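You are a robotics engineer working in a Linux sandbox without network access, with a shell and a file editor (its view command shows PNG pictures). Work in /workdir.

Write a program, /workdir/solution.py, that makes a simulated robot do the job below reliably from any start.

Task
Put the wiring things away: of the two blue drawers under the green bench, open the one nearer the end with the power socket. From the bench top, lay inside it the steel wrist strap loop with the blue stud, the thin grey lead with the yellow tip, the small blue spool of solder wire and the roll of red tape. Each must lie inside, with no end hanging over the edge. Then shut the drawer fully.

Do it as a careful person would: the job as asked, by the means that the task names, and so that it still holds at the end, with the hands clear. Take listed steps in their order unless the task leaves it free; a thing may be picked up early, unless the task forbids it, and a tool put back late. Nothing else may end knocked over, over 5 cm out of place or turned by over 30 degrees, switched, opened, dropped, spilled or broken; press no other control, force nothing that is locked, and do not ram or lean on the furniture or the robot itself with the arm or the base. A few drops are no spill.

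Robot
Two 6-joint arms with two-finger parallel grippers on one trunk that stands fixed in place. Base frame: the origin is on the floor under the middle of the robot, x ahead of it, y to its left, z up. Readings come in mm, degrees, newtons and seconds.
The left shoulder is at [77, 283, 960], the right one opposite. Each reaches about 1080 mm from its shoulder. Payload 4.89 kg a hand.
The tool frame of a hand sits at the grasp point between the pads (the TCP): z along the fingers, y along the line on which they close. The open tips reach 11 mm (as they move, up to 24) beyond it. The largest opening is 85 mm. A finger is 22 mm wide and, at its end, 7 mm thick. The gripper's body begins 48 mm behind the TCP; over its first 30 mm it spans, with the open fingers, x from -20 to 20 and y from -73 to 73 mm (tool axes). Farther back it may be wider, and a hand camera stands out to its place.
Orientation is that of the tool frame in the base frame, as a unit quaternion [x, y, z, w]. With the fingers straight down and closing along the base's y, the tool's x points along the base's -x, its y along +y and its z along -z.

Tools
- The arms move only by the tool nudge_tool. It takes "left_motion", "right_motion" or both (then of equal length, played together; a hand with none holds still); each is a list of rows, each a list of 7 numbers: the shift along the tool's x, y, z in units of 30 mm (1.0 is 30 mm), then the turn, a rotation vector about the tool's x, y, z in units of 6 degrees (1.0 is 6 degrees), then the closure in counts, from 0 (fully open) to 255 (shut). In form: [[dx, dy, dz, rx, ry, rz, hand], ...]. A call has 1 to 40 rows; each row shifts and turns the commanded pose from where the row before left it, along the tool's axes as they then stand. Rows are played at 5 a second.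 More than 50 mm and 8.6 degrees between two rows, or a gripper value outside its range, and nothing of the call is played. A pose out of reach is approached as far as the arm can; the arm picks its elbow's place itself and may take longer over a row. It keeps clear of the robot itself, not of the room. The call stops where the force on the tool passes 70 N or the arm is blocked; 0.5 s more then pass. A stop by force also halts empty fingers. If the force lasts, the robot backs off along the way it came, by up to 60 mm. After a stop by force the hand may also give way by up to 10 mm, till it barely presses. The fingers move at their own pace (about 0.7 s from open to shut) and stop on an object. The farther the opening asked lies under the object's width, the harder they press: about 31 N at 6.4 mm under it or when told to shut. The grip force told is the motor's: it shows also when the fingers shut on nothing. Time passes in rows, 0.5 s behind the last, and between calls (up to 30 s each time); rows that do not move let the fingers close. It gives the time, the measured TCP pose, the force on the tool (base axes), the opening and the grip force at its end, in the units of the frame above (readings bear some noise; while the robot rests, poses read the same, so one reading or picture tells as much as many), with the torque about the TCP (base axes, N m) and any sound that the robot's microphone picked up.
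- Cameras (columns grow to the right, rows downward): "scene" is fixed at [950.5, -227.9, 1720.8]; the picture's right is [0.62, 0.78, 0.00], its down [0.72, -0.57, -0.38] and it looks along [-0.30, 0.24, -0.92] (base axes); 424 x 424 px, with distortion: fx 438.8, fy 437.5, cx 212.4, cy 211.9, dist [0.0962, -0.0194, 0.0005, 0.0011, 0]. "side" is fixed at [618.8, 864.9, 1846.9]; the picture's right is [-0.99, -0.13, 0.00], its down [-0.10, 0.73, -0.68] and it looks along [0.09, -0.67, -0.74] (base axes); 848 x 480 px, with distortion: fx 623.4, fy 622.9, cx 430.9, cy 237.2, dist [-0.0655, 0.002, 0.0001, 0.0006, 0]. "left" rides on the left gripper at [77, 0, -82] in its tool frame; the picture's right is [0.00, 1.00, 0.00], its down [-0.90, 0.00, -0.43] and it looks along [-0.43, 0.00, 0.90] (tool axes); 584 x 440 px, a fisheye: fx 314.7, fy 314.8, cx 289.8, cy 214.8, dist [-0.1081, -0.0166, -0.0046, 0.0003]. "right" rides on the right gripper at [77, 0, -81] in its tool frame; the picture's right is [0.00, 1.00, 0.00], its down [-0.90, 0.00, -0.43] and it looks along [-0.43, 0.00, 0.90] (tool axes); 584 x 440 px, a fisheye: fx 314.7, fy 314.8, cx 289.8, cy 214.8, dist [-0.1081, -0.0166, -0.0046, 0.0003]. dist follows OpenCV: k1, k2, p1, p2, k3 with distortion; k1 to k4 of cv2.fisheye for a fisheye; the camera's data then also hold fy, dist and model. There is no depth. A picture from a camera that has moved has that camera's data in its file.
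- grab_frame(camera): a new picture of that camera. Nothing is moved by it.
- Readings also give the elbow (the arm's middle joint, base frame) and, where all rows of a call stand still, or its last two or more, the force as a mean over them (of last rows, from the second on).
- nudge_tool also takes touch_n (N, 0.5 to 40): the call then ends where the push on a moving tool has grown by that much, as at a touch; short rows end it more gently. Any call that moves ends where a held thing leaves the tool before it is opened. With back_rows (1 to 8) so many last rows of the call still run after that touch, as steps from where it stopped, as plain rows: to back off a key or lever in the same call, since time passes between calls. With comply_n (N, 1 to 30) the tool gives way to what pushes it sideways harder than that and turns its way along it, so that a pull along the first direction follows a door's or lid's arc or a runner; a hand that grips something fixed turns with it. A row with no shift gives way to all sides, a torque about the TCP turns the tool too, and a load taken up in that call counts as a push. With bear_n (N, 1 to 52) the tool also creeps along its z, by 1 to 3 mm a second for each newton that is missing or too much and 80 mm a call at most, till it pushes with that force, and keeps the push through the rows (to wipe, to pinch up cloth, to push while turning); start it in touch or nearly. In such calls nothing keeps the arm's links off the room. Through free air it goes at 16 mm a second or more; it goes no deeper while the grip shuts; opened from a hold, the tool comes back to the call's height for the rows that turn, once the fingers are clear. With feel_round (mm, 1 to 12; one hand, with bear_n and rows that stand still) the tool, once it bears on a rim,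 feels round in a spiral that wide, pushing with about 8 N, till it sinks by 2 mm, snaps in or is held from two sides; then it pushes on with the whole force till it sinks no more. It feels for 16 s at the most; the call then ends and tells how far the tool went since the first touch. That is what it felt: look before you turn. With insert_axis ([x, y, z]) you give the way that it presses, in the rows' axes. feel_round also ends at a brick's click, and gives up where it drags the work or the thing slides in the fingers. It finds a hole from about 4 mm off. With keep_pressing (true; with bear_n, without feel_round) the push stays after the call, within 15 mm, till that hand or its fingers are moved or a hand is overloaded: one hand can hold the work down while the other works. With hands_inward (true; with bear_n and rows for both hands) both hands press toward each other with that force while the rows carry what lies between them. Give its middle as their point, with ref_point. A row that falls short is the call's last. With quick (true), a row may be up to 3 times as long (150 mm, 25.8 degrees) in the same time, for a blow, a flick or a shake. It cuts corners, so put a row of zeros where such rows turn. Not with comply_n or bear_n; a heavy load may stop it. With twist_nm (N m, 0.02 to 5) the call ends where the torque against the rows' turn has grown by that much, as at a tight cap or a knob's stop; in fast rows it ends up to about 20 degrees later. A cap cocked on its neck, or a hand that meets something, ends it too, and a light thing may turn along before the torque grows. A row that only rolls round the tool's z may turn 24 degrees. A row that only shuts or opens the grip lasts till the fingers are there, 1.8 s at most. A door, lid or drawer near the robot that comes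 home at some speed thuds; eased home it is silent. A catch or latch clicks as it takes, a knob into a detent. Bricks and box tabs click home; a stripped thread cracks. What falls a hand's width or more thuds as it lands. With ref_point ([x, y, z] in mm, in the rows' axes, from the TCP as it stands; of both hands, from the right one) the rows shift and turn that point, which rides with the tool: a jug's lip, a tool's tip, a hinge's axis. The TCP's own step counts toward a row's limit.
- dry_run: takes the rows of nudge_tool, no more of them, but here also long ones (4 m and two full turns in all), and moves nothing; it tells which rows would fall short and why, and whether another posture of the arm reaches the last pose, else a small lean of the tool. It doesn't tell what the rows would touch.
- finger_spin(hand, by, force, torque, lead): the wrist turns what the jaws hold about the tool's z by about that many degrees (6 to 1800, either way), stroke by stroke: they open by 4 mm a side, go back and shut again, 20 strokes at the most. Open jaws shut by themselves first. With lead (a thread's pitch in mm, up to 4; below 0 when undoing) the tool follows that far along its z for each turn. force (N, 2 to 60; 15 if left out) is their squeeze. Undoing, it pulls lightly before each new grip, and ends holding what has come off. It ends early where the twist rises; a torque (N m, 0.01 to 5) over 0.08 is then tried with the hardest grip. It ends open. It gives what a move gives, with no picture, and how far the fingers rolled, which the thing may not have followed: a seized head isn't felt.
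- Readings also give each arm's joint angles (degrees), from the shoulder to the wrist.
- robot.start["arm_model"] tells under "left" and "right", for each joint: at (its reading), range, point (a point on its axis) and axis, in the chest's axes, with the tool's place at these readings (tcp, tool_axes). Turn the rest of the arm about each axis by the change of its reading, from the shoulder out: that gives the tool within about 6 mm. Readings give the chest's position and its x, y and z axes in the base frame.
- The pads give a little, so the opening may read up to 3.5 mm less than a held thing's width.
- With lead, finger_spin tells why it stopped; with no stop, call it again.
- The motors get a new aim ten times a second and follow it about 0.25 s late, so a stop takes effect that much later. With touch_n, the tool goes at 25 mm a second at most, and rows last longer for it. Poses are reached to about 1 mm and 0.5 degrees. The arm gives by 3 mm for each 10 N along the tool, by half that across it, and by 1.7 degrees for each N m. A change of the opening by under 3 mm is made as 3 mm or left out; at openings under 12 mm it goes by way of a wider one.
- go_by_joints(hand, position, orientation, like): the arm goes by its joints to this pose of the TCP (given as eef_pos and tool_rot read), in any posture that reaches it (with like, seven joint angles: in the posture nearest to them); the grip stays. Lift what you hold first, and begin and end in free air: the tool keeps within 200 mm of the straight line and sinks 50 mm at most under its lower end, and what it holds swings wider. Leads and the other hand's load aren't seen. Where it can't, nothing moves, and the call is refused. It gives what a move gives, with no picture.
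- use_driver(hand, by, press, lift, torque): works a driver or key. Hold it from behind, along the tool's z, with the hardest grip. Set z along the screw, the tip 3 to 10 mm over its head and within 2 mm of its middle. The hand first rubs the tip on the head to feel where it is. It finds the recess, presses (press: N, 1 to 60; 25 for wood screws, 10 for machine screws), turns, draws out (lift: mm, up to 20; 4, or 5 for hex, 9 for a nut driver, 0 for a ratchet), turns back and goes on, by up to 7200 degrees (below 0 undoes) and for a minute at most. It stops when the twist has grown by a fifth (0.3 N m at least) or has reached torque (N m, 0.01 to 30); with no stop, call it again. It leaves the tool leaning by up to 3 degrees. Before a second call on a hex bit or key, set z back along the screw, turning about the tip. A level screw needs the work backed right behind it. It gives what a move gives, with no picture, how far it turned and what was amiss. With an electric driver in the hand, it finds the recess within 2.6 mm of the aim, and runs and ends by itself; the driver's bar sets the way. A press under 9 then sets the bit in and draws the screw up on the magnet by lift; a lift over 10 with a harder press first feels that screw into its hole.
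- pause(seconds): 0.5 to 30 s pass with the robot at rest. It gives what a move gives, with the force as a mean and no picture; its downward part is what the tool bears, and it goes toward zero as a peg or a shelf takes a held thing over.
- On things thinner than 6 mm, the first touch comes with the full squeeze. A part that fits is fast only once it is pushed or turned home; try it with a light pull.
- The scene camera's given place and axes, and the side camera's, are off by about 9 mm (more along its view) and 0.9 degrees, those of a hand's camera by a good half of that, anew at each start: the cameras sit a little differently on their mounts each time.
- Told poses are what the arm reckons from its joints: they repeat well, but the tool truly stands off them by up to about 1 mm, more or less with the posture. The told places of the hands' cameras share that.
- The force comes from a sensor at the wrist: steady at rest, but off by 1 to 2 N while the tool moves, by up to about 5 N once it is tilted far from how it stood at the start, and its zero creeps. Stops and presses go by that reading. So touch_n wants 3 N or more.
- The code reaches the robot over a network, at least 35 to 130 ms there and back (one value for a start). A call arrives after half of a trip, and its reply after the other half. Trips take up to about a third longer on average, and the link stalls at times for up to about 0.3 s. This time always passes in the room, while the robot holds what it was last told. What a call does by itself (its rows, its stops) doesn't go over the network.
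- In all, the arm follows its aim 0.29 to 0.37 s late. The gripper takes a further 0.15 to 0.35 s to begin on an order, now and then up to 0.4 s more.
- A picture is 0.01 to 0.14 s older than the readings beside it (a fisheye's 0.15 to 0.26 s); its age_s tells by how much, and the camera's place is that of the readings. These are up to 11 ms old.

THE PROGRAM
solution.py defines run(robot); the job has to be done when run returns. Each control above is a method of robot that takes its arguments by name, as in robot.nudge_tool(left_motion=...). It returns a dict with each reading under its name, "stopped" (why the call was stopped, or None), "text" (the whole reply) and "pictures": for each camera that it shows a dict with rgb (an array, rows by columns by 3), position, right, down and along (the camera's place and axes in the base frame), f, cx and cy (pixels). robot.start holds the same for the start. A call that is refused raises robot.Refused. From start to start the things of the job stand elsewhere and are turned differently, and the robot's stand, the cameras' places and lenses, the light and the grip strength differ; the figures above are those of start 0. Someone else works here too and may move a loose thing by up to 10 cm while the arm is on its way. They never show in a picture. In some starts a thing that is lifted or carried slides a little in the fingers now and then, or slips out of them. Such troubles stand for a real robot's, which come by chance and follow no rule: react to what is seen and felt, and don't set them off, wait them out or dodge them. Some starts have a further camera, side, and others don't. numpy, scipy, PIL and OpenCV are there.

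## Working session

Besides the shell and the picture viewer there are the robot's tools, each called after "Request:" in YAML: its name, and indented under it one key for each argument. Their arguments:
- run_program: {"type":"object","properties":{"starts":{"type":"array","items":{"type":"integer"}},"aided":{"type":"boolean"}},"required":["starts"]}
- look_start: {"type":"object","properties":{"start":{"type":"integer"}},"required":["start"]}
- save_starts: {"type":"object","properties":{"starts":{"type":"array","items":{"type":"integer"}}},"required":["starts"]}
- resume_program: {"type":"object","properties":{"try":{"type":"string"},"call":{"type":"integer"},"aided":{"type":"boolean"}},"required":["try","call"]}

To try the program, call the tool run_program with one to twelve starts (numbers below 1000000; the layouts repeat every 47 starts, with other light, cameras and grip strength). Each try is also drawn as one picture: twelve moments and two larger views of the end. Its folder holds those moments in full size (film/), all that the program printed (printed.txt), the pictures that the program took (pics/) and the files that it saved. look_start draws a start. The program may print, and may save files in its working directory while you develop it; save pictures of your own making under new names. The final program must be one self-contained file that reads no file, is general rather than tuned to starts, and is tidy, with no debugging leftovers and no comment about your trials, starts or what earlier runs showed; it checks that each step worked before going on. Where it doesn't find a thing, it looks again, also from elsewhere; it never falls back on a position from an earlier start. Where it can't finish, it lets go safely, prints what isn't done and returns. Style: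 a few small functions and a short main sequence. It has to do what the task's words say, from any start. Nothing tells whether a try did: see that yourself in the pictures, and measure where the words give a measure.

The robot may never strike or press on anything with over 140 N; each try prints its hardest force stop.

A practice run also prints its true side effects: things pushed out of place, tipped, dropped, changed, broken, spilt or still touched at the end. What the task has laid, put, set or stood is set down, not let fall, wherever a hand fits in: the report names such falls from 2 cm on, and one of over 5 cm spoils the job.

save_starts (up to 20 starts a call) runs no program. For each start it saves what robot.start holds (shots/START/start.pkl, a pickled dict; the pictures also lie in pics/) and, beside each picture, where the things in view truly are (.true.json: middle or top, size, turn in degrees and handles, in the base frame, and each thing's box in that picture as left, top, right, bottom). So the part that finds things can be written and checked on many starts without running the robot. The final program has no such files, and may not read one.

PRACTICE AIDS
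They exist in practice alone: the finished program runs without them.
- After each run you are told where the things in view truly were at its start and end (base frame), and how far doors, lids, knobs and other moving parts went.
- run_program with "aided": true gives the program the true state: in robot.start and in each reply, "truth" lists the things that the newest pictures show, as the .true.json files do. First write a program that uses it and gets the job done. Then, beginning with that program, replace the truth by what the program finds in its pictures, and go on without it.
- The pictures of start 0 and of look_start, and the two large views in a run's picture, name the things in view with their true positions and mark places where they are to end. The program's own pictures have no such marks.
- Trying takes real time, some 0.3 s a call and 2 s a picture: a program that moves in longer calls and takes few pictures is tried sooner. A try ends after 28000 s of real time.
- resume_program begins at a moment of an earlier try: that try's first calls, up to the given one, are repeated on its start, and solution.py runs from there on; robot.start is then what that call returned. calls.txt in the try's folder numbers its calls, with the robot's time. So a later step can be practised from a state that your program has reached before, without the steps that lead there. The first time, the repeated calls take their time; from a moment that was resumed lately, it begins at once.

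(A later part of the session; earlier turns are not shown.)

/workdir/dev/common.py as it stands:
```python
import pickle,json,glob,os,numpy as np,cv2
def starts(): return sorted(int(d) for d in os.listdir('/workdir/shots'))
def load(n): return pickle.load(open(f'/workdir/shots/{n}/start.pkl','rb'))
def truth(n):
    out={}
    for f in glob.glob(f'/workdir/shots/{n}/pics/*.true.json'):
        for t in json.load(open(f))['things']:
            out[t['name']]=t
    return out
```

```bash
cd /workdir/dev; cat >> common.py <<'E'
NAMES=['steel wrist band','crimped lead','solder wire spool','insulating tape']
def frame(t):
    d=t['links drawer'];h=np.array(d['handles'][0]);c=np.array(d['centre'])
    u=c-h;u[2]=0;u/=np.linalg.norm(u);v=np.array([-u[1],u[0],0])
    return h,u,v
E
python3 -c "
from common import *
others={}
for n in starts():
    s=load(n);t=truth(n)
    if 'links drawer' not in t: print(n,'no drawer',list(t));continue
    h,u,v=frame(t)
    yaw=np.degrees(np.arctan2(u[1],u[0]))
    f=lambda p:(int((np.array(p)-h)@u),int((np.array(p)-h)@v))
    print(n,len(s['pictures']),h[:2],'yaw %.0f'%yaw,'robot',f([0,0,0]),[f(t[k]['centre']) if k in t else None for k in NAMES])
    for k in t:
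        if k not in NAMES and 'centre' in t[k] and k!='battery link': others.setdefault(k,[]).append(f(t[k]['centre'])+(t[k]['centre'][2],t[k].get('yaw',yaw)-yaw))
for k,a in others.items(): print(k,len(a),np.min(a,0).round(),np.max(a,0).round())
"
python3 -c "
from common import *
for name,rng in (('a',[20,25,28]),):
  rows=[]
  for n in rng:
    s=load(n)['pictures']
    r=[cv2.resize(s[c]['rgb'],None,fx=330/s[c]['rgb'].shape[0],fy=330/s[c]['rgb'].shape[0],interpolation=cv2.INTER_AREA) for c in ('scene','right','left','side')]
    rows.append(np.hstack(r))
  cv2.imwrite(f'/tmp/m{name}.png',np.vstack(rows)[:,:,::-1])
"
```

```text
0 4 [682. 200.] yaw 1 robot (-684, -190) [(296, -213), (182, -403), (131, -416), (98, -43)]
1 4 [620. 258.] yaw 5 robot (-640, -202) [(370, -182), (147, -185), (290, -281), (186, -21)]
2 4 [708. 164.] yaw 1 robot (-710, -154) [(345, -267), (111, -334), (243, -403), (59, 173)]
3 4 [614.  72.] yaw 4 robot (-617, -25) [(428, -195), (102, -465), (333, -194), (61, -86)]
4 4 [631. 202.] yaw 2 robot (-637, -181) [(164, -111), (143, -224), (411, -138), (212, 159)]
5 4 [721.  89.] yaw -6 robot (-708, -159) [(175, -237), (132, -405), (135, -116), (87, 155)]
6 4 [665. 185.] yaw 4 robot (-676, -138) [(161, -77), (202, -353), (135, -328), (99, 133)]
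7 4 [684. 222.] yaw 5 robot (-701, -157) [(62, 19), (141, -156), (232, -362), (248, -121)]
8 4 [701. 190.] yaw 0 robot (-701, -190) [(287, -266), (190, -349), (106, -197), (93, -61)]
9 4 [651. 127.] yaw -3 robot (-643, -160) [(165, -43), (50, -460), (227, -408), (99, -197)]
10 4 [650.  72.] yaw -2 robot (-646, -99) [(72, 75), (331, -354), (427, -185), (117, -140)]
11 4 [686. 138.] yaw -1 robot (-683, -150) [(130, -164), (84, -387), (200, -264), (170, 89)]
12 4 [646. 205.] yaw 7 robot (-666, -124) [(59, -257), (284, -125), (131, -107), (134, 173)]
13 4 [683. 106.] yaw -5 robot (-671, -163) [(71, -143), (195, -344), (80, -275), (157, 92)]
14 4 [662. 179.] yaw 2 robot (-666, -160) [(88, -320), (309, -272), (226, -418), (184, -50)]
15 4 [614. 244.] yaw 2 robot (-621, -223) [(391, -259), (112, -357), (274, -203), (71, -165)]
16 4 [675. 235.] yaw 5 robot (-691, -180) [(149, -345), (93, -517), (116, -154), (96, -54)]
17 4 [600. 298.] yaw -5 robot (-572, -347) [(373, -121), (87, -522), (146, -419), (164, -26)]
18 4 [634. 248.] yaw 5 robot (-653, -190) [(288, -271), (114, -535), (105, -341), (184, 124)]
19 4 [679. 116.] yaw -1 robot (-676, -131) [(329, -135), (228, -413), (219, -172), (137, -44)]
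20 4 [628. 230.] yaw 2 robot (-636, -206) [(391, -244), (132, -496), (222, -209), (338, -130)]
21 4 [638. 179.] yaw 1 robot (-642, -164) [(129, -104), (214, -255), (298, -353), (203, 37)]
22 4 [652. 222.] yaw 6 robot (-672, -150) [(167, -295), (117, -490), (323, -184), (127, 148)]
23 4 [626. 127.] yaw 0 robot (-626, -124) [(136, -225), (110, -385), (370, -113), (208, -73)]
24 4 [680. 200.] yaw 4 robot (-693, -148) [(254, -313), (360, -297), (67, -273), (139, 32)]
25 4 [ 484. -413.] yaw -50 robot (-627, -104) [(128, -145), (71, -279), (462, -115), (53, 140)]
26 4 [636. 131.] yaw -2 robot (-631, -151) [(60, -55), (209, -386), (365, -333), (109, -213)]
27 4 [649. 208.] yaw 3 robot (-658, -174) [(175, -302), (75, -109), (391, -170), (194, 186)]
28 4 [ 789. -359.] yaw -39 robot (-840, -213) [(88, -306), (265, -249), (446, -376), (59, -206)]
29 4 [658. 204.] yaw 5 robot (-674, -141) [(63, -295), (138, -456), (315, -195), (91, -37)]
30 4 [664. 116.] yaw -7 robot (-645, -192) [(413, -195), (210, -236), (416, -302), (64, -90)]
31 4 [668. 108.] yaw -5 robot (-655, -166) [(295, -323), (181, -395), (192, -70), (134, 101)]
32 4 [652. 118.] yaw -1 robot (-650, -124) [(111, -332), (98, -531), (237, -229), (196, 61)]
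33 4 [655. 166.] yaw 5 robot (-667, -107) [(65, -38), (62, -392), (56, -176), (200, 146)]
34 4 [658. 201.] yaw 0 robot (-658, -197) [(376, -216), (169, -258), (386, -121), (115, 148)]
35 4 [564.  80.] yaw 4 robot (-568, -37) [(392, -265), (48, -131), (282, -138), (173, 124)]
36 4 [680.  72.] yaw -6 robot (-667, -148) [(416, -262), (150, -428), (296, -327), (147, -125)]
37 4 [606. 136.] yaw 2 robot (-609, -118) [(406, -165), (176, -236), (285, -301), (141, 67)]
38 4 [ 632. -304.] yaw -40 robot (-678, -176) [(295, -288), (230, -134), (477, -80), (65, -57)]
39 4 [713.  43.] yaw -7 robot (-703, -126) [(131, -184), (145, -323), (374, -254), (178, -24)]
40 4 [644. 125.] yaw -2 robot (-638, -151) [(66, -265), (72, -137), (267, -247), (158, 123)]
41 4 [ 623. -353.] yaw -42 robot (-699, -154) [(381, -156), (101, -488), (404, -253), (170, -11)]
42 4 [677.  39.] yaw -5 robot (-670, -102) [(98, -240), (163, -145), (434, -229), (129, 138)]
43 4 [680. 157.] yaw -3 robot (-669, -197) [(84, -288), (214, -239), (353, -278), (78, 47)]
44 4 [656. 113.] yaw 1 robot (-657, -106) [(67, -57), (140, -230), (122, -166), (183, 133)]
45 4 [640.  72.] yaw -7 robot (-627, -146) [(203, -369), (185, -520), (261, -230), (115, 135)]
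46 4 [640.  78.] yaw 0 robot (-640, -78) [(421, -145), (177, -128), (301, -289), (178, 177)]
links drawer 47 [212.   0. 633.   0.] [215.   0. 633.   0.]
heat gun switch 39 [310. 106. 977.   0.] [312. 108. 977.   0.]
links tray 35 [163. 349. 820. -91.] [166. 350. 820. -89.]
heat gun 30 [334.  42. 885. -71.] [335.  44. 885. -69.]
loose-sleeved battery link 8 [ 303. -500.  805.  -91.] [ 375. -499.  805.  -90.]
hardener cup 5 [ 262. -710.  847.  -61.] [ 266. -709.  847.  -60.]
mixing stick 1 [  92. -850.  803.  -85.] [  92. -850.  803.  -85.]
continuity tester power switch 3 [ 461. -295.  846.    0.] [ 462. -294.  846.    0.]
```

View /tmp/ma.png

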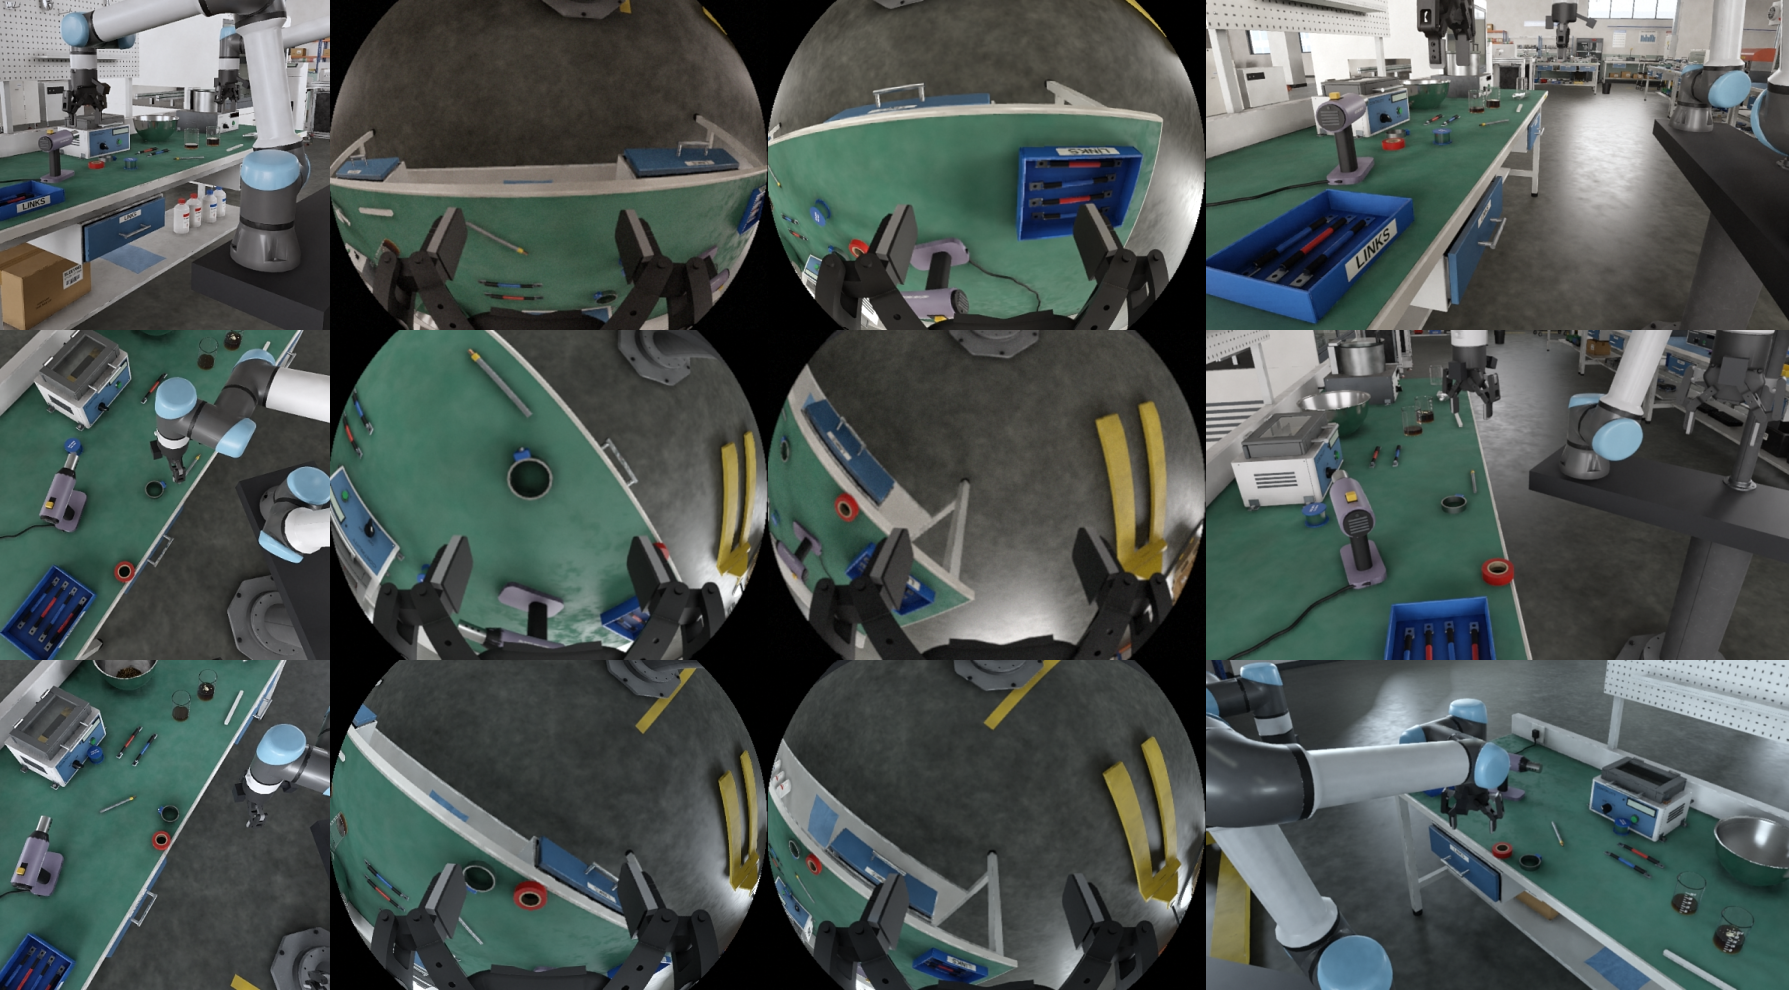

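```bash
cd /workdir/dev; cat >> common.py <<'E'
def project(pic,P):
    d=np.asarray(P,float)-pic['position']
    x,y,z=d@np.array(pic['right']),d@np.array(pic['down']),d@np.array(pic['along'])
    k=pic['dist']
    if pic['model']=='fisheye':
        r=np.hypot(x,y)+1e-9;t=np.arctan2(r,z);t2=t*t
        s=t*(1+t2*(k[0]+t2*(k[1]+t2*(k[2]+t2*k[3]))))/r
        a,b=x*s,y*s;ok=t<1.15
    else:
        zz=np.maximum(z,1e-6);x=x/zz;y=y/zz;r2=x*x+y*y;ok=(z>0)&(r2<1.2)
        g=1+r2*(k[0]+r2*(k[1]+r2*k[4]))
        a=x*g+2*k[2]*x*y+k[3]*(r2+2*x*x);b=y*g+k[2]*(r2+2*y*y)+2*k[3]*x*y
    return np.where(ok,pic['f']*a+pic['cx'],-99),np.where(ok,pic['fy']*b+pic['cy'],-99)
def sample(pic,P):
    a,b=project(pic,P)
    return cv2.remap(pic['rgb'],a.astype('f4'),b.astype('f4'),cv2.INTER_LINEAR)
E
python3 -c "
from common import *
U,V=np.meshgrid(np.arange(800,-850,-1.5),np.arange(700,-1100,-1.5),indexing='ij')
ims=[]
for n in starts():
    s=load(n);h,u,v=frame(truth(n))
    P=h+U[...,None]*u+V[...,None]*v;P[...,2]=800
    if s['pictures']['scene']['position'][2]>1500: ims.append(sample(s['pictures']['scene'],P)[:640])
a=np.array(ims).astype('f2');a[(a.sum(-1)==0)]=np.nan
m=np.nan_to_num(np.concatenate([np.nanmedian(a[:,i:i+40].astype('f4'),0) for i in range(0,640,40)]))
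m=np.ascontiguousarray(np.clip(m*1.4,0,255).astype('u1')[:,:,::-1])
for uu in range(-100,801,100):
    r=int((800-uu)/1.5);cv2.line(m,(0,r),(12,r),(255,255,255));cv2.putText(m,str(uu),(14,r+4),0,.4,(0,255,255))
    for vv in range(-1000,701,100): cv2.circle(m,(int((700-vv)/1.5),r),1,(0,255,255),-1)
for vv in range(-1000,701,100):
    cv2.putText(m,str(vv),(int((700-vv)/1.5)-10,630),0,.4,(0,255,255))
cv2.imwrite('/tmp/a.png',m)
for n in starts():
    t=truth(n);s=load(n)
    print(n,[int(min(np.hypot(t[k]['centre'][0]-60,t[k]['centre'][1]-y) for y in(420,-420))) for k in NAMES],s['pictures']['scene']['position'][2].round(),s['pictures']['side']['position'][2].round(),end=' | ')
" 2>/dev/null
```

```text
0 [1008, 839, 786, 767] 1721.0 1847.0 | 1 [994, 796, 968, 766] 1739.0 1654.0 | 2 [1047, 804, 915, 709] 1778.0 1360.0 | 3 [1048, 691, 957, 744] 1763.0 1377.0 | 4 [806, 826, 1044, 779] 1752.0 1480.0 | 5 [851, 758, 871, 785] 1770.0 2229.0 | 6 [828, 873, 815, 701] 1730.0 1523.0 | 7 [705, 851, 939, 931] 1710.0 1324.0 | 8 [989, 871, 853, 789] 1783.0 1500.0 | 9 [829, 623, 807, 762] 1791.0 1373.0 | 10 [720, 914, 1049, 783] 1776.0 1853.0 | 11 [848, 723, 871, 821] 1777.0 1495.0 | 12 [774, 935, 791, 698] 1771.0 1430.0 | 13 [779, 806, 722, 822] 1773.0 1378.0 | 14 [753, 978, 860, 838] 1765.0 1294.0 | 15 [1041, 745, 913, 716] 1788.0 1513.0 | 16 [854, 763, 812, 752] 1750.0 1534.0 | 17 [942, 613, 711, 720] 1736.0 1389.0 | 18 [979, 750, 785, 747] 1774.0 1389.0 | 19 [1023, 846, 907, 833] 1760.0 1387.0 | 20 [1055, 736, 888, 961] 1218.0 1056.0 | 21 [788, 870, 920, 805] 1732.0 1315.0 | 22 [870, 779, 995, 703] 1758.0 1317.0 | 23 [774, 697, 1020, 857] 1731.0 1867.0 | 24 [954, 1061, 790, 777] 1792.0 1329.0 | 25 [436, 342, 760, 568] 1791.0 1333.0 | 26 [723, 788, 952, 755] 1768.0 1316.0 | 27 [848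, 741, 1053, 774] 1782.0 1455.0 | 28 [649, 835, 985, 660] 1826.0 1604.0 | 29 [766, 799, 1005, 735] 1746.0 1742.0 | 30 [1034, 832, 999, 770] 1806.0 1448.0 | 31 [892, 763, 888, 783] 1778.0 1426.0 | 32 [729, 686, 881, 825] 1712.0 2088.0 | 33 [722, 720, 785, 787] 1752.0 1463.0 | 34 [1057, 850, 1041, 716] 1738.0 1346.0 | 35 [952, 673, 883, 698] 1744.0 1691.0 | 36 [1020, 722, 888, 829] 1331.0 1709.0 | 37 [1038, 798, 880, 718] 1726.0 2070.0 | 38 [678, 674, 920, 585] 1753.0 1782.0 | 39 [806, 770, 1008, 926] 2085.0 1887.0 | 40 [696, 766, 888, 768] 2039.0 1330.0 | 41 [801, 479, 797, 684] 1815.0 1704.0 | 42 [724, 822, 1045, 800] 1747.0 1362.0 | 43 [743, 882, 995, 734] 1771.0 1721.0 | 44 [757, 799, 808, 796] 1774.0 1382.0 | 45 [745, 705, 845, 745] 1759.0 1454.0 | 46 [1061, 842, 905, 775] 1727.0 1542.0 | 
```

View /tmp/a.png

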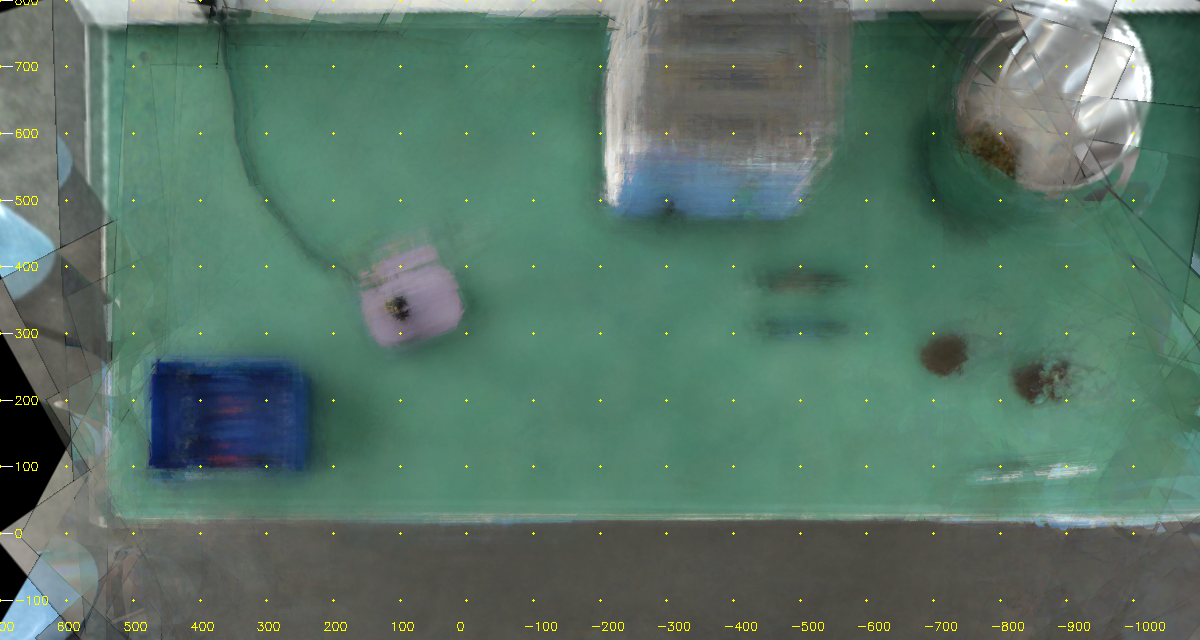

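```bash
cd /workdir; cat > dev/lib0.py <<'E'
import time, pickle
import cv2
import numpy as np
from scipy.spatial.transform import Rotation as Rot, Slerp
UP=np.array([0,0,1.])
def unit(v): return v/np.linalg.norm(v,axis=-1,keepdims=True)
def tool(yaw,tilt=0,roll=0):
    return (Rot.from_euler('ZYZ',[yaw,180-tilt,roll],degrees=True)).as_matrix()
class B:
    def __init__(s,robot):
        s.r=robot;s.now=robot.start;s.grip={'left':0,'right':0};s.n=0
    def pose(s,h): return np.array(s.now[h+'_eef_pos']),Rot.from_quat(s.now[h+'_tool_rot']).as_matrix()
    def move(s,h,p=None,R=None,step=45,grip=None,**kw):
        p0,R0=s.pose(h)
        p=p0 if p is None else np.array(p,float);R=R0 if R is None else R
        if grip is not None:s.grip[h]=grip
        rv=Rot.from_matrix(R0.T@R).as_rotvec(degrees=True)
        n=max(1,int(np.ceil(max(np.linalg.norm(p-p0)/step,np.linalg.norm(rv)/8))))
        rows=[];Rc=R0
        for i in range(n):
            rows.append([*(Rc.T@(p-p0)/n/30),*(rv/n/6),s.grip[h]]);Rc=Rc@Rot.from_rotvec(rv/n,degrees=True).as_matrix()
        t=time.time()
        s.now=s.r.nudge_tool(**{h+'_motion':[[float(a) for a in r] for r in rows]},**kw)
        p1,R1=s.pose(h)
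        print(h,'->',p.round(1),'err',(p1-p).round(1),'%.2f'%np.degrees(Rot.from_matrix(R1.T@R).magnitude()),'F',s.now[h+'_ft_force'],'w',s.now[h+'_width'],s.now[h+'_grip_force'],'q',s.now[h+'_joint angles'],s.now['stopped'],'t',s.now['time'],'real %.1f'%(time.time()-t),list(s.now.get('pictures',{})))
        return s.now
    def pic(s,c):
        t=time.time()
        r=s.r.grab_frame(camera=c);s.n+=1
        print('pic',s.n,c,'real %.1f'%(time.time()-t),list(r) if s.n==1 else '')
        return r['pictures'][c]
E
cat dev/lib0.py > solution.py; cat >> solution.py <<'E'
def run(robot):
    b=B(robot)
    T={t['name']:t for t in robot.start['truth']} if isinstance(robot.start['truth'],list) else print(robot.start['truth'])
    d=T['links drawer'];h=np.array(d['handles'][0]);u=np.array(d['centre'])-h;u[2]=0;u=unit(u);v=np.cross(UP,u)
    yaw=np.degrees(np.arctan2(u[1],u[0]))
    print(b.move('left',h-220*u+330*UP,tool(yaw))['text']);b.pic('left')
    b.move('left',h-160*u+160*UP,tool(yaw,15));b.pic('left')
    b.move('left',h-90*u+40*UP,tool(yaw,25));b.pic('left');b.pic('side')
    b.move('left',h-120*u+100*UP,tool(yaw,25,90));b.pic('left');b.pic('side')
    for g in (60,120,180,220,255,150):
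        b.move('left',grip=g)
    b.pic('left')
    b.move('left',h-50*u+50*UP,tool(yaw,40,90));b.pic('left');b.pic('side');b.pic('scene')
E
```

```text
(no output)
```

Request:
run_program:
  starts: [20]
  aided: true

```text
start 20: the program ran to its end; ended at 18 s after 21 calls; force stops 0; side effects: none; picture: runs/004_start20/film.png
truly, at the start (base frame, mm): links drawer middle [842.0, 238.0, 633.0], slid to 0.0 (shut 0.0, open 363.0); steel wrist band middle [1028.0, 0.0, 808.0], turned -127.0 degrees; links drawer compartment top [886.0, 240.0, 605.0], turned -88.0 degrees; crimped lead middle [779.0, -261.0, 804.0], turned 55.0 degrees; solder wire spool middle [858.0, 29.0, 818.0], turned 151.0 degrees; insulating tape middle [971.0, 112.0, 809.0], turned -117.0 degrees; battery link middle [727.0, 583.0, 809.0], turned -90.0 degrees; battery link middle [763.0, 578.0, 809.0], turned -85.0 degrees; heat gun switch middle [935.0, 349.0, 977.0], slid to 0.0 (shut 0.0, open 14.0); links tray middle [779.0, 586.0, 820.0], turned -88.0 degrees; battery link middle [797.0, 580.0, 809.0], turned -86.0 degrees; battery link middle [832.0, 588.0, 809.0], turned -89.0 degrees; heat gun middle [961.0, 286.0, 885.0], turned -68.0 degrees
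truly, at the end (base frame, mm): links drawer middle [842.0, 238.0, 633.0], slid to 0.0 (shut 0.0, open 363.0); steel wrist band middle [1028.0, 0.0, 808.0], turned -127.0 degrees; links drawer compartment top [886.0, 240.0, 605.0], turned -88.0 degrees; crimped lead middle [779.0, -261.0, 804.0], turned 55.0 degrees; solder wire spool middle [858.0, 29.0, 818.0], turned 151.0 degrees; insulating tape middle [971.0, 112.0, 809.0], turned -117.0 degrees; battery link middle [892.0, 206.0, 610.0], turned -85.0 degrees; battery link middle [727.0, 583.0, 809.0], turned -90.0 degrees; battery link middle [763.0, 578.0, 809.0], turned -85.0 degrees; links tray middle [779.0, 586.0, 820.0], turned -88.0 degrees; battery link middle [797.0, 580.0, 809.0], turned -86.0 degrees; heat gun middle [961.0, 286.0, 885.0], turned -68.0 degrees
truly, parts that move: links drawer slides from 0 (shut) to 363 (open) mm: 0 at the start, 0 to 0 on the way, 0 at the end; heat gun switch slides from 0 (shut) to 14 (open) mm: 0 at the start, 0 to 0 on the way, 0 at the end
75.6]
left_tool_rot: [-0.018, 1.0, 0.003, 0.001]
left_ft_force: [0.4, 0.7, 0.4]
left_ft_torque: [-0.11, 0.06, 0.0]
left_width: 85.3
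left_grip_force: 0.1
left_joint angles: [10.3, -10.8, 0.0, 124.9, 114.2, 90.4, 12.4]
left_elbow: [-20.0, 427.0, 1376.9]
right_eef_pos: [535.4, -166.8, 1043.6]
right_tool_rot: [0.0, 1.0, 0.0, 0.0]
right_ft_force: [-0.1, -0.1, -1.0]
right_ft_torque: [0.02, -0.04, 0.01]
right_width: 85.3
right_grip_force: 0.0
right_joint angles: [13.6, 5.6, 0.0, 98.8, 104.4, 90.0, 13.6]
right_elbow: [99.1, -403.1, 1382.8]
left joints allow a turn about the tool's z of: [180.0, -160.0]
chest position: [0.1, 0.0, 960.0]
chest axes: [[1.0, 0.0001, 0.0], [-0.0001, 1.0, 0.0], [0.0, 0.0, 1.0]]
pic 1 left real 1.0 ['stopped', 'text', 'taken', 'truth', 'pictures']
left -> [468.1 224.  806. ] err [-0.6 -1.3  0.5] 0.40 F [-0.8, 0.2, -0.7] w 85.3 0.1 q [10.2, 15.3, 0.0, 139.7, 169.7, 92.8, 11.9] None t 4.0 real 2.2 []
pic 2 left real 0.9 
left -> [538.1 226.6 686. ] err [-0.2  0.4 -0.7] 0.54 F [-1.3, 0.2, 0.0] w 85.3 0.0 q [9.1, 45.7, 0.0, 133.0, 202.9, 94.6, 10.4] None t 5.4 real 1.9 []
pic 3 left real 1.0 
pic 4 side real 0.9 
left -> [508.1 225.5 746. ] err [-0.1  0.4 -0.4] 0.51 F [-1.4, -0.2, -0.9] w 85.3 0.2 q [10.4, 34.2, 0.0, 139.2, 198.2, 95.6, -78.6] None t 8.6 real 4.1 []
pic 5 left real 0.9 
pic 6 side real 1.0 
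left -> [508.  225.9 745.6] err [ 0.  -0.1  0. ] 0.20 F [-1.5, -0.2, -1.1] w 65.2 0.0 q [10.4, 34.2, 0.0, 139.2, 198.2, 95.6, -78.5] None t 9.9 real 1.5 []
left -> [508.  225.8 745.6] err [0.  0.1 0. ] 0.00 F [-1.3, -0.4, -0.7] w 45.2 0.0 q [10.4, 34.2, 0.0, 139.2, 198.2, 95.6, -78.5] None t 11.3 real 1.7 []
left -> [508.  225.9 745.6] err [0. 0. 0.] 0.00 F [-1.4, -0.1, -0.9] w 25.2 0.0 q [10.4, 34.2, 0.0, 139.2, 198.2, 95.6, -78.5] None t 12.6 real 1.7 []
left -> [508.  225.9 745.6] err [0. 0. 0.] 0.00 F [-1.1, -0.2, -1.0] w 11.3 0.2 q [10.4, 34.2, 0.0, 139.2, 198.2, 95.6, -78.5] None t 13.8 real 1.4 []
left -> [508.  225.9 745.6] err [0. 0. 0.] 0.00 F [-1.4, -0.1, -0.9] w 0.0 24.9 q [10.4, 34.2, 0.0, 139.2, 198.2, 95.6, -78.5] None t 15.1 real 1.5 []
left -> [508.  225.9 745.6] err [0. 0. 0.] 0.00 F [-1.1, -0.3, -0.9] w 34.8 0.1 q [10.4, 34.2, 0.0, 139.2, 198.2, 95.6, -78.5] None t 16.3 real 1.5 []
pic 7 left real 0.9 
left -> [578.  228.1 696. ] err [-0.3 -1.   0.2] 0.36 F [-2.2, -0.5, -0.2] w 34.8 0.1 q [9.8, 54.0, 0.0, 130.3, 223.5, 97.7, -81.0] None t 17.4 real 1.4 []
pic 8 left real 1.0 
pic 9 side real 0.9 
pic 10 scene real 0.5
```

```bash
cd /workdir; ls runs/004_start20 runs/004_start20/pics; cat > dev/mos.py <<'E'
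import sys,cv2,numpy as np
def mosaic(ims,cols,H=440):
    ims=[cv2.resize(i,None,fx=H/i.shape[0],fy=H/i.shape[0],interpolation=cv2.INTER_AREA) for i in ims]
    rows=[np.hstack(ims[i:i+cols]) for i in range(0,len(ims),cols)]
    W=max(r.shape[1] for r in rows)
    return np.vstack([np.pad(r,((0,0),(0,W-r.shape[1]),(0,0))) for r in rows])
if __name__=='__main__':
    ims=[]
    for f in sys.argv[3:]:
        i=cv2.imread(f);cv2.putText(i,f.split('/')[-1][:-4],(3,18),0,.6,(0,255,255),2);ims.append(i)
    cv2.imwrite('/tmp/a.png',mosaic(ims,int(sys.argv[1]),int(sys.argv[2])))
E
python3 dev/mos.py 3 440 $(ls runs/004_start20/pics/*.png | grep -v /000_)
```

```text
runs/004_start20:
calls.txt
film
film.png
pics
printed.txt
solution.py

runs/004_start20/pics:
000_left.json
000_left.png
000_right.json
000_right.png
000_scene.json
000_scene.png
000_side.json
000_side.png
002_left.json
002_left.png
004_left.json
004_left.png
007_left.json
007_left.png
008_side.json
008_side.png
010_left.json
010_left.png
011_side.json
011_side.png
019_left.json
019_left.png
022_left.json
022_left.png
023_side.json
023_side.png
024_scene.json
024_scene.png
```

View /tmp/a.png

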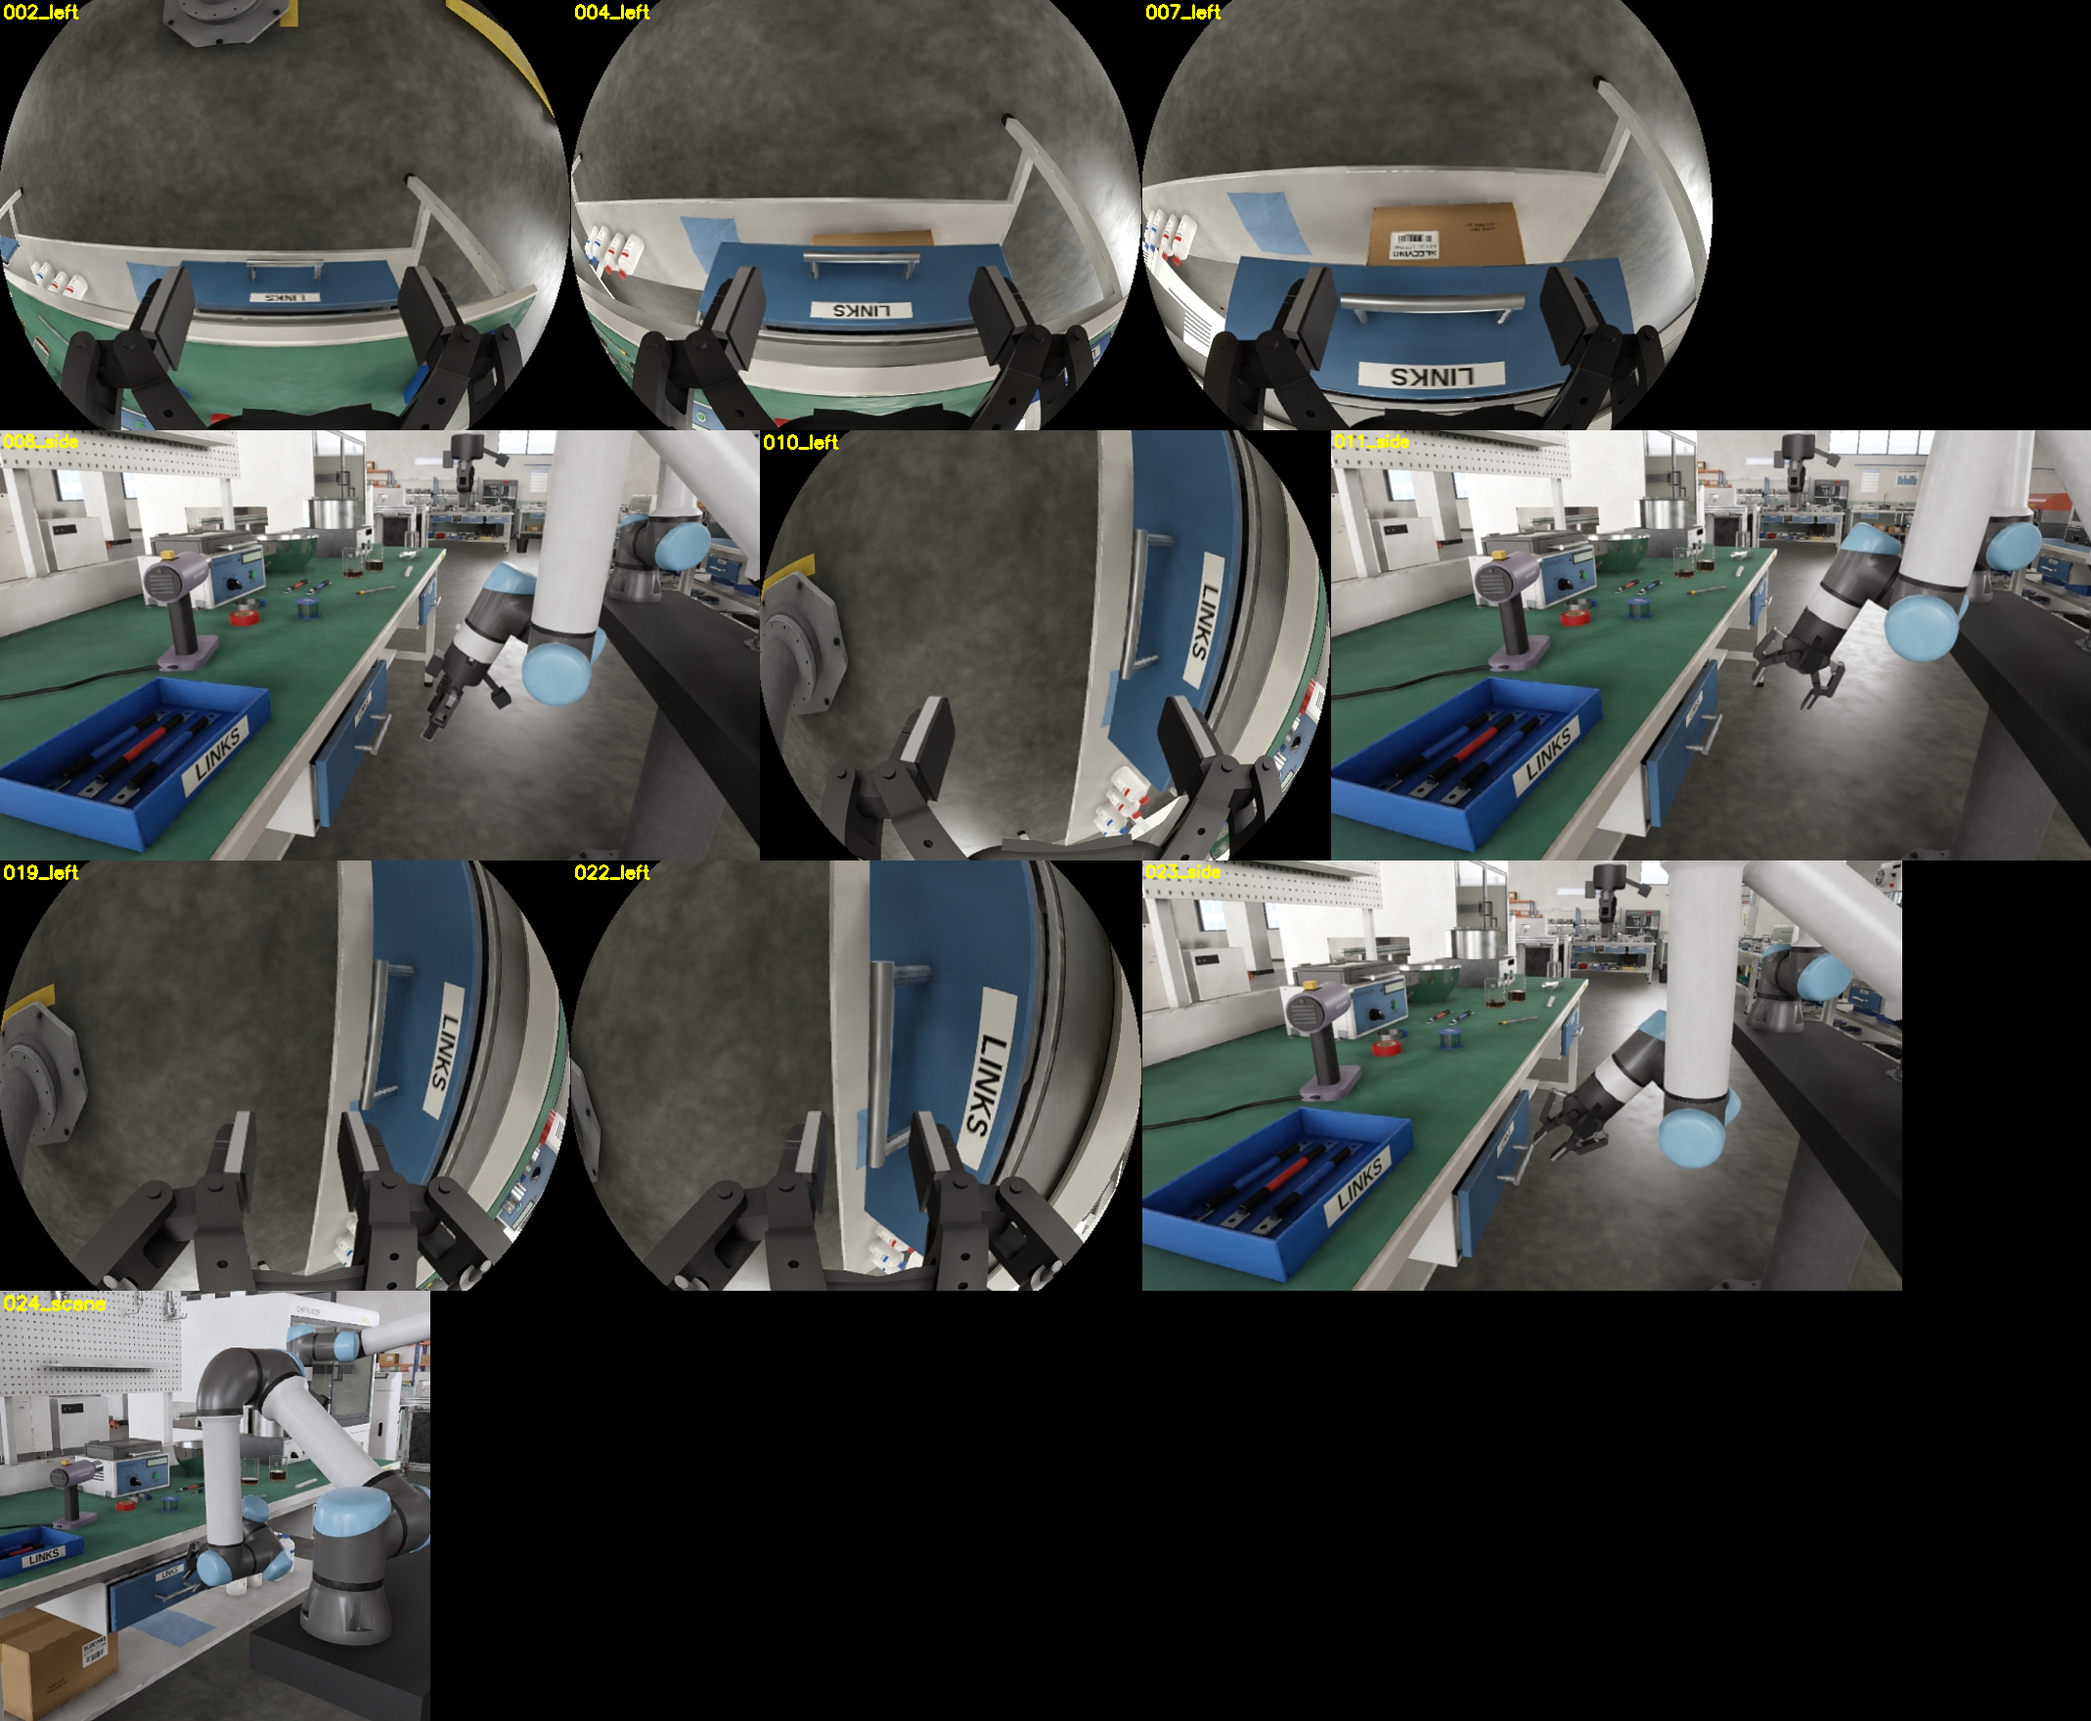

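```bash
cd /workdir/dev; cat >> common.py <<'E'
def rpic(f):
    p=json.load(open(f[:-4]+'.json'))
    for k in('position','right','down','along','dist'):p[k]=np.array(p[k],float)
    p['rgb']=np.ascontiguousarray(cv2.imread(f)[:,:,::-1]);p['file']=f
    return p
def ray(pic,a,b):
    K=np.array([[pic['f'],0,pic['cx']],[0,pic['fy'],pic['cy']],[0,0,1.]])
    pts=np.array([[[a,b]]],float)
    x,y=(cv2.fisheye.undistortPoints if pic['model']=='fisheye' else cv2.undistortPoints)(pts,K,np.array(pic['dist']))[0,0]
    d=x*pic['right']+y*pic['down']+pic['along'];return d/np.linalg.norm(d)
def tri(obs):
    A=np.zeros((3,3));B=np.zeros(3)
    for p,a,b in obs:
        d=ray(p,a,b);M=np.eye(3)-np.outer(d,d);A+=M;B+=M@p['position']
    return np.linalg.solve(A,B)
E
python3 -c "
from common import *
h,u,v=frame(truth(20))
R='/workdir/runs/004_start20/pics/'
rows=[]
for f in ('002_left','004_left','007_left','022_left'):
    p=rpic(R+f+'.png');r=[]
    for uu in (0,40):
        Z,V=np.meshgrid(np.arange(110,-90,-.75),np.arange(260,-260,-.75),indexing='ij')
        im=sample(p,h+uu*u+V[...,None]*v+Z[...,None]*np.array([0,0,1]))
        for z in range(-80,101,20):
            for vv in range(-240,241,20): cv2.circle(im,(round((260-vv)/.75),round((110-z)/.75)),2 if z==0 and vv%100==0 else 1,(255,255,0),-1)
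        r.append(im)
    rows.append(np.hstack(r))
cv2.imwrite('/tmp/a.png',np.vstack(rows)[:,:,::-1])
a=cv2.imread(R+'008_side.png')[120:380,440:760];b=cv2.imread(R+'011_side.png')[80:340,440:760];c=cv2.imread(R+'023_side.png')[130:390,180:500];d=cv2.imread(R+'024_scene.png')[160:420,100:420]
cv2.imwrite('/tmp/b.png',cv2.resize(np.vstack([np.hstack([a,b]),np.hstack([c,d])]),None,fx=2.2,fy=2.2,interpolation=cv2.INTER_CUBIC))
"
```

```text
(no output)
```

View /tmp/a.png

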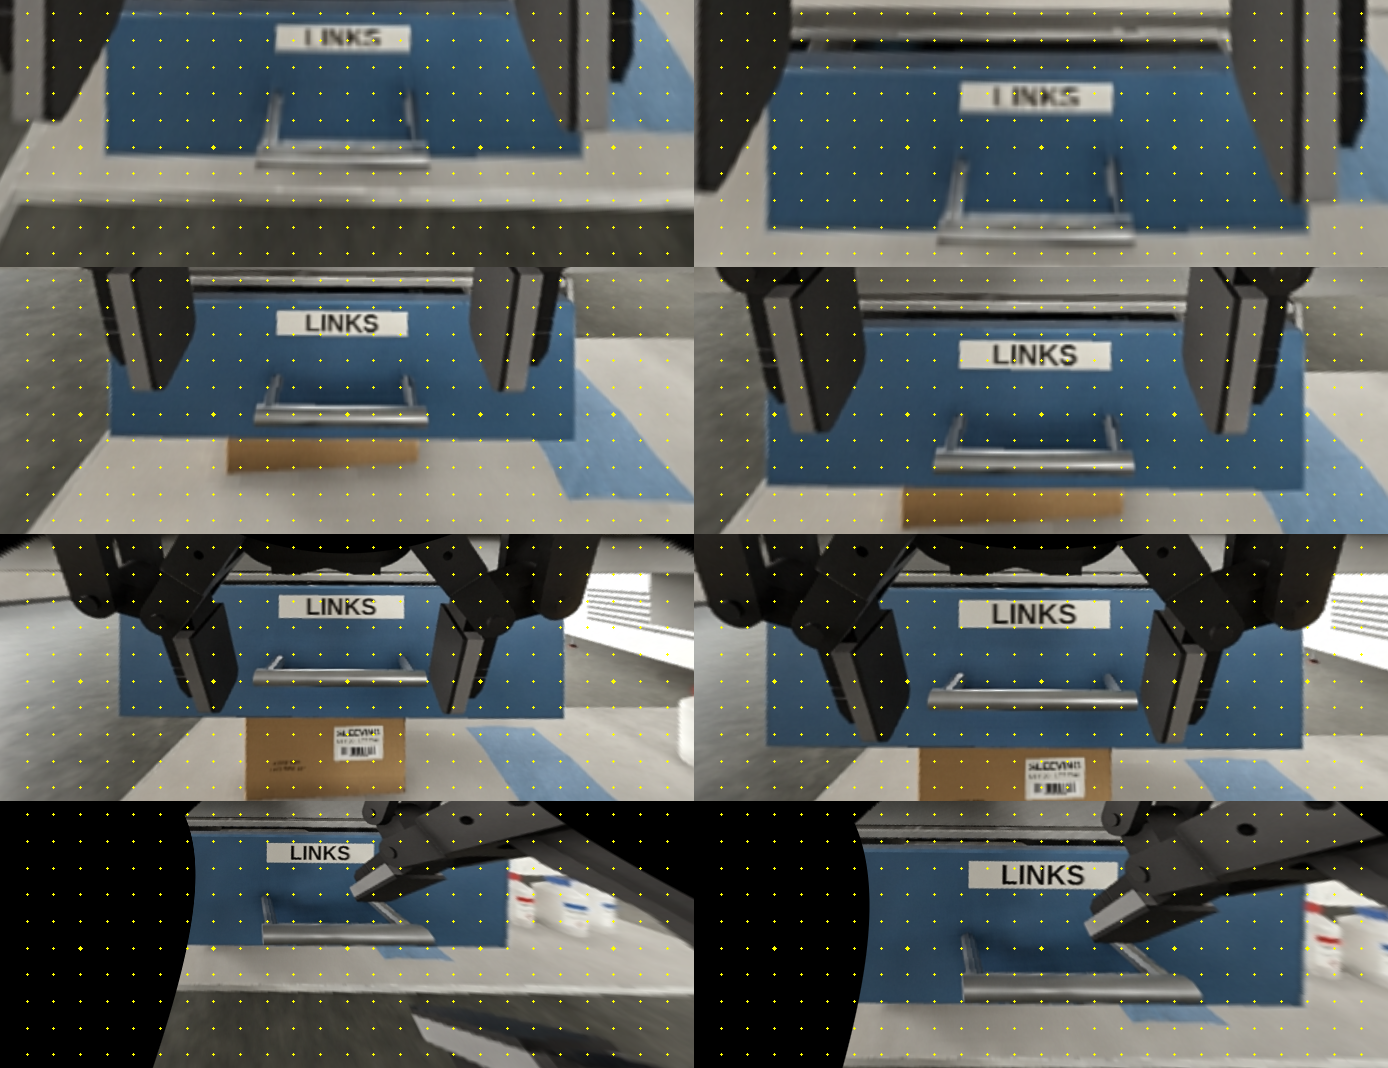

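```bash
cd /workdir/dev; python3 -c "
from common import *
from scipy.spatial.transform import Rotation as Rot
ims=[];rel=[]
for n in starts():
    s=load(n)
    for c in('left','right'):
        p=s['pictures'][c];ims.append(p['rgb'])
        R=Rot.from_quat(s[c+'_tool_rot']).as_matrix()
        rel.append([*(R.T@(p['position']-s[c+'_eef_pos'])),*(R.T@p['along']),p['f'],p['cx'],p['cy'],*p['dist']])
print(np.mean(rel,0).round(4),np.std(rel,0).round(4))
m=np.median(ims,0).astype('u1')
g=lambda i:(255*(i/255)**.7).astype('u1')
top=cv2.resize(g(m[240:,]),None,fx=3,fy=3,interpolation=cv2.INTER_CUBIC)
rest=np.vstack([np.hstack([g(ims[i*3+j][240:]) for j in range(3)]) for i in range(3)])
cv2.imwrite('/tmp/a.png',np.vstack([top,rest])[:,:,::-1])
"
```

```text
[ 7.69556e+01  8.60000e-01 -8.15804e+01 -4.30400e-01 -1.00000e-04
  9.02600e-01  3.14700e+02  2.89800e+02  2.14800e+02 -1.08100e-01
 -1.66000e-02 -4.60000e-03  3.00000e-04] [5.738e-01 6.494e-01 8.198e-01 9.000e-04 9.000e-04 4.000e-04 0.000e+00
 0.000e+00 0.000e+00 0.000e+00 0.000e+00 0.000e+00 0.000e+00]
```

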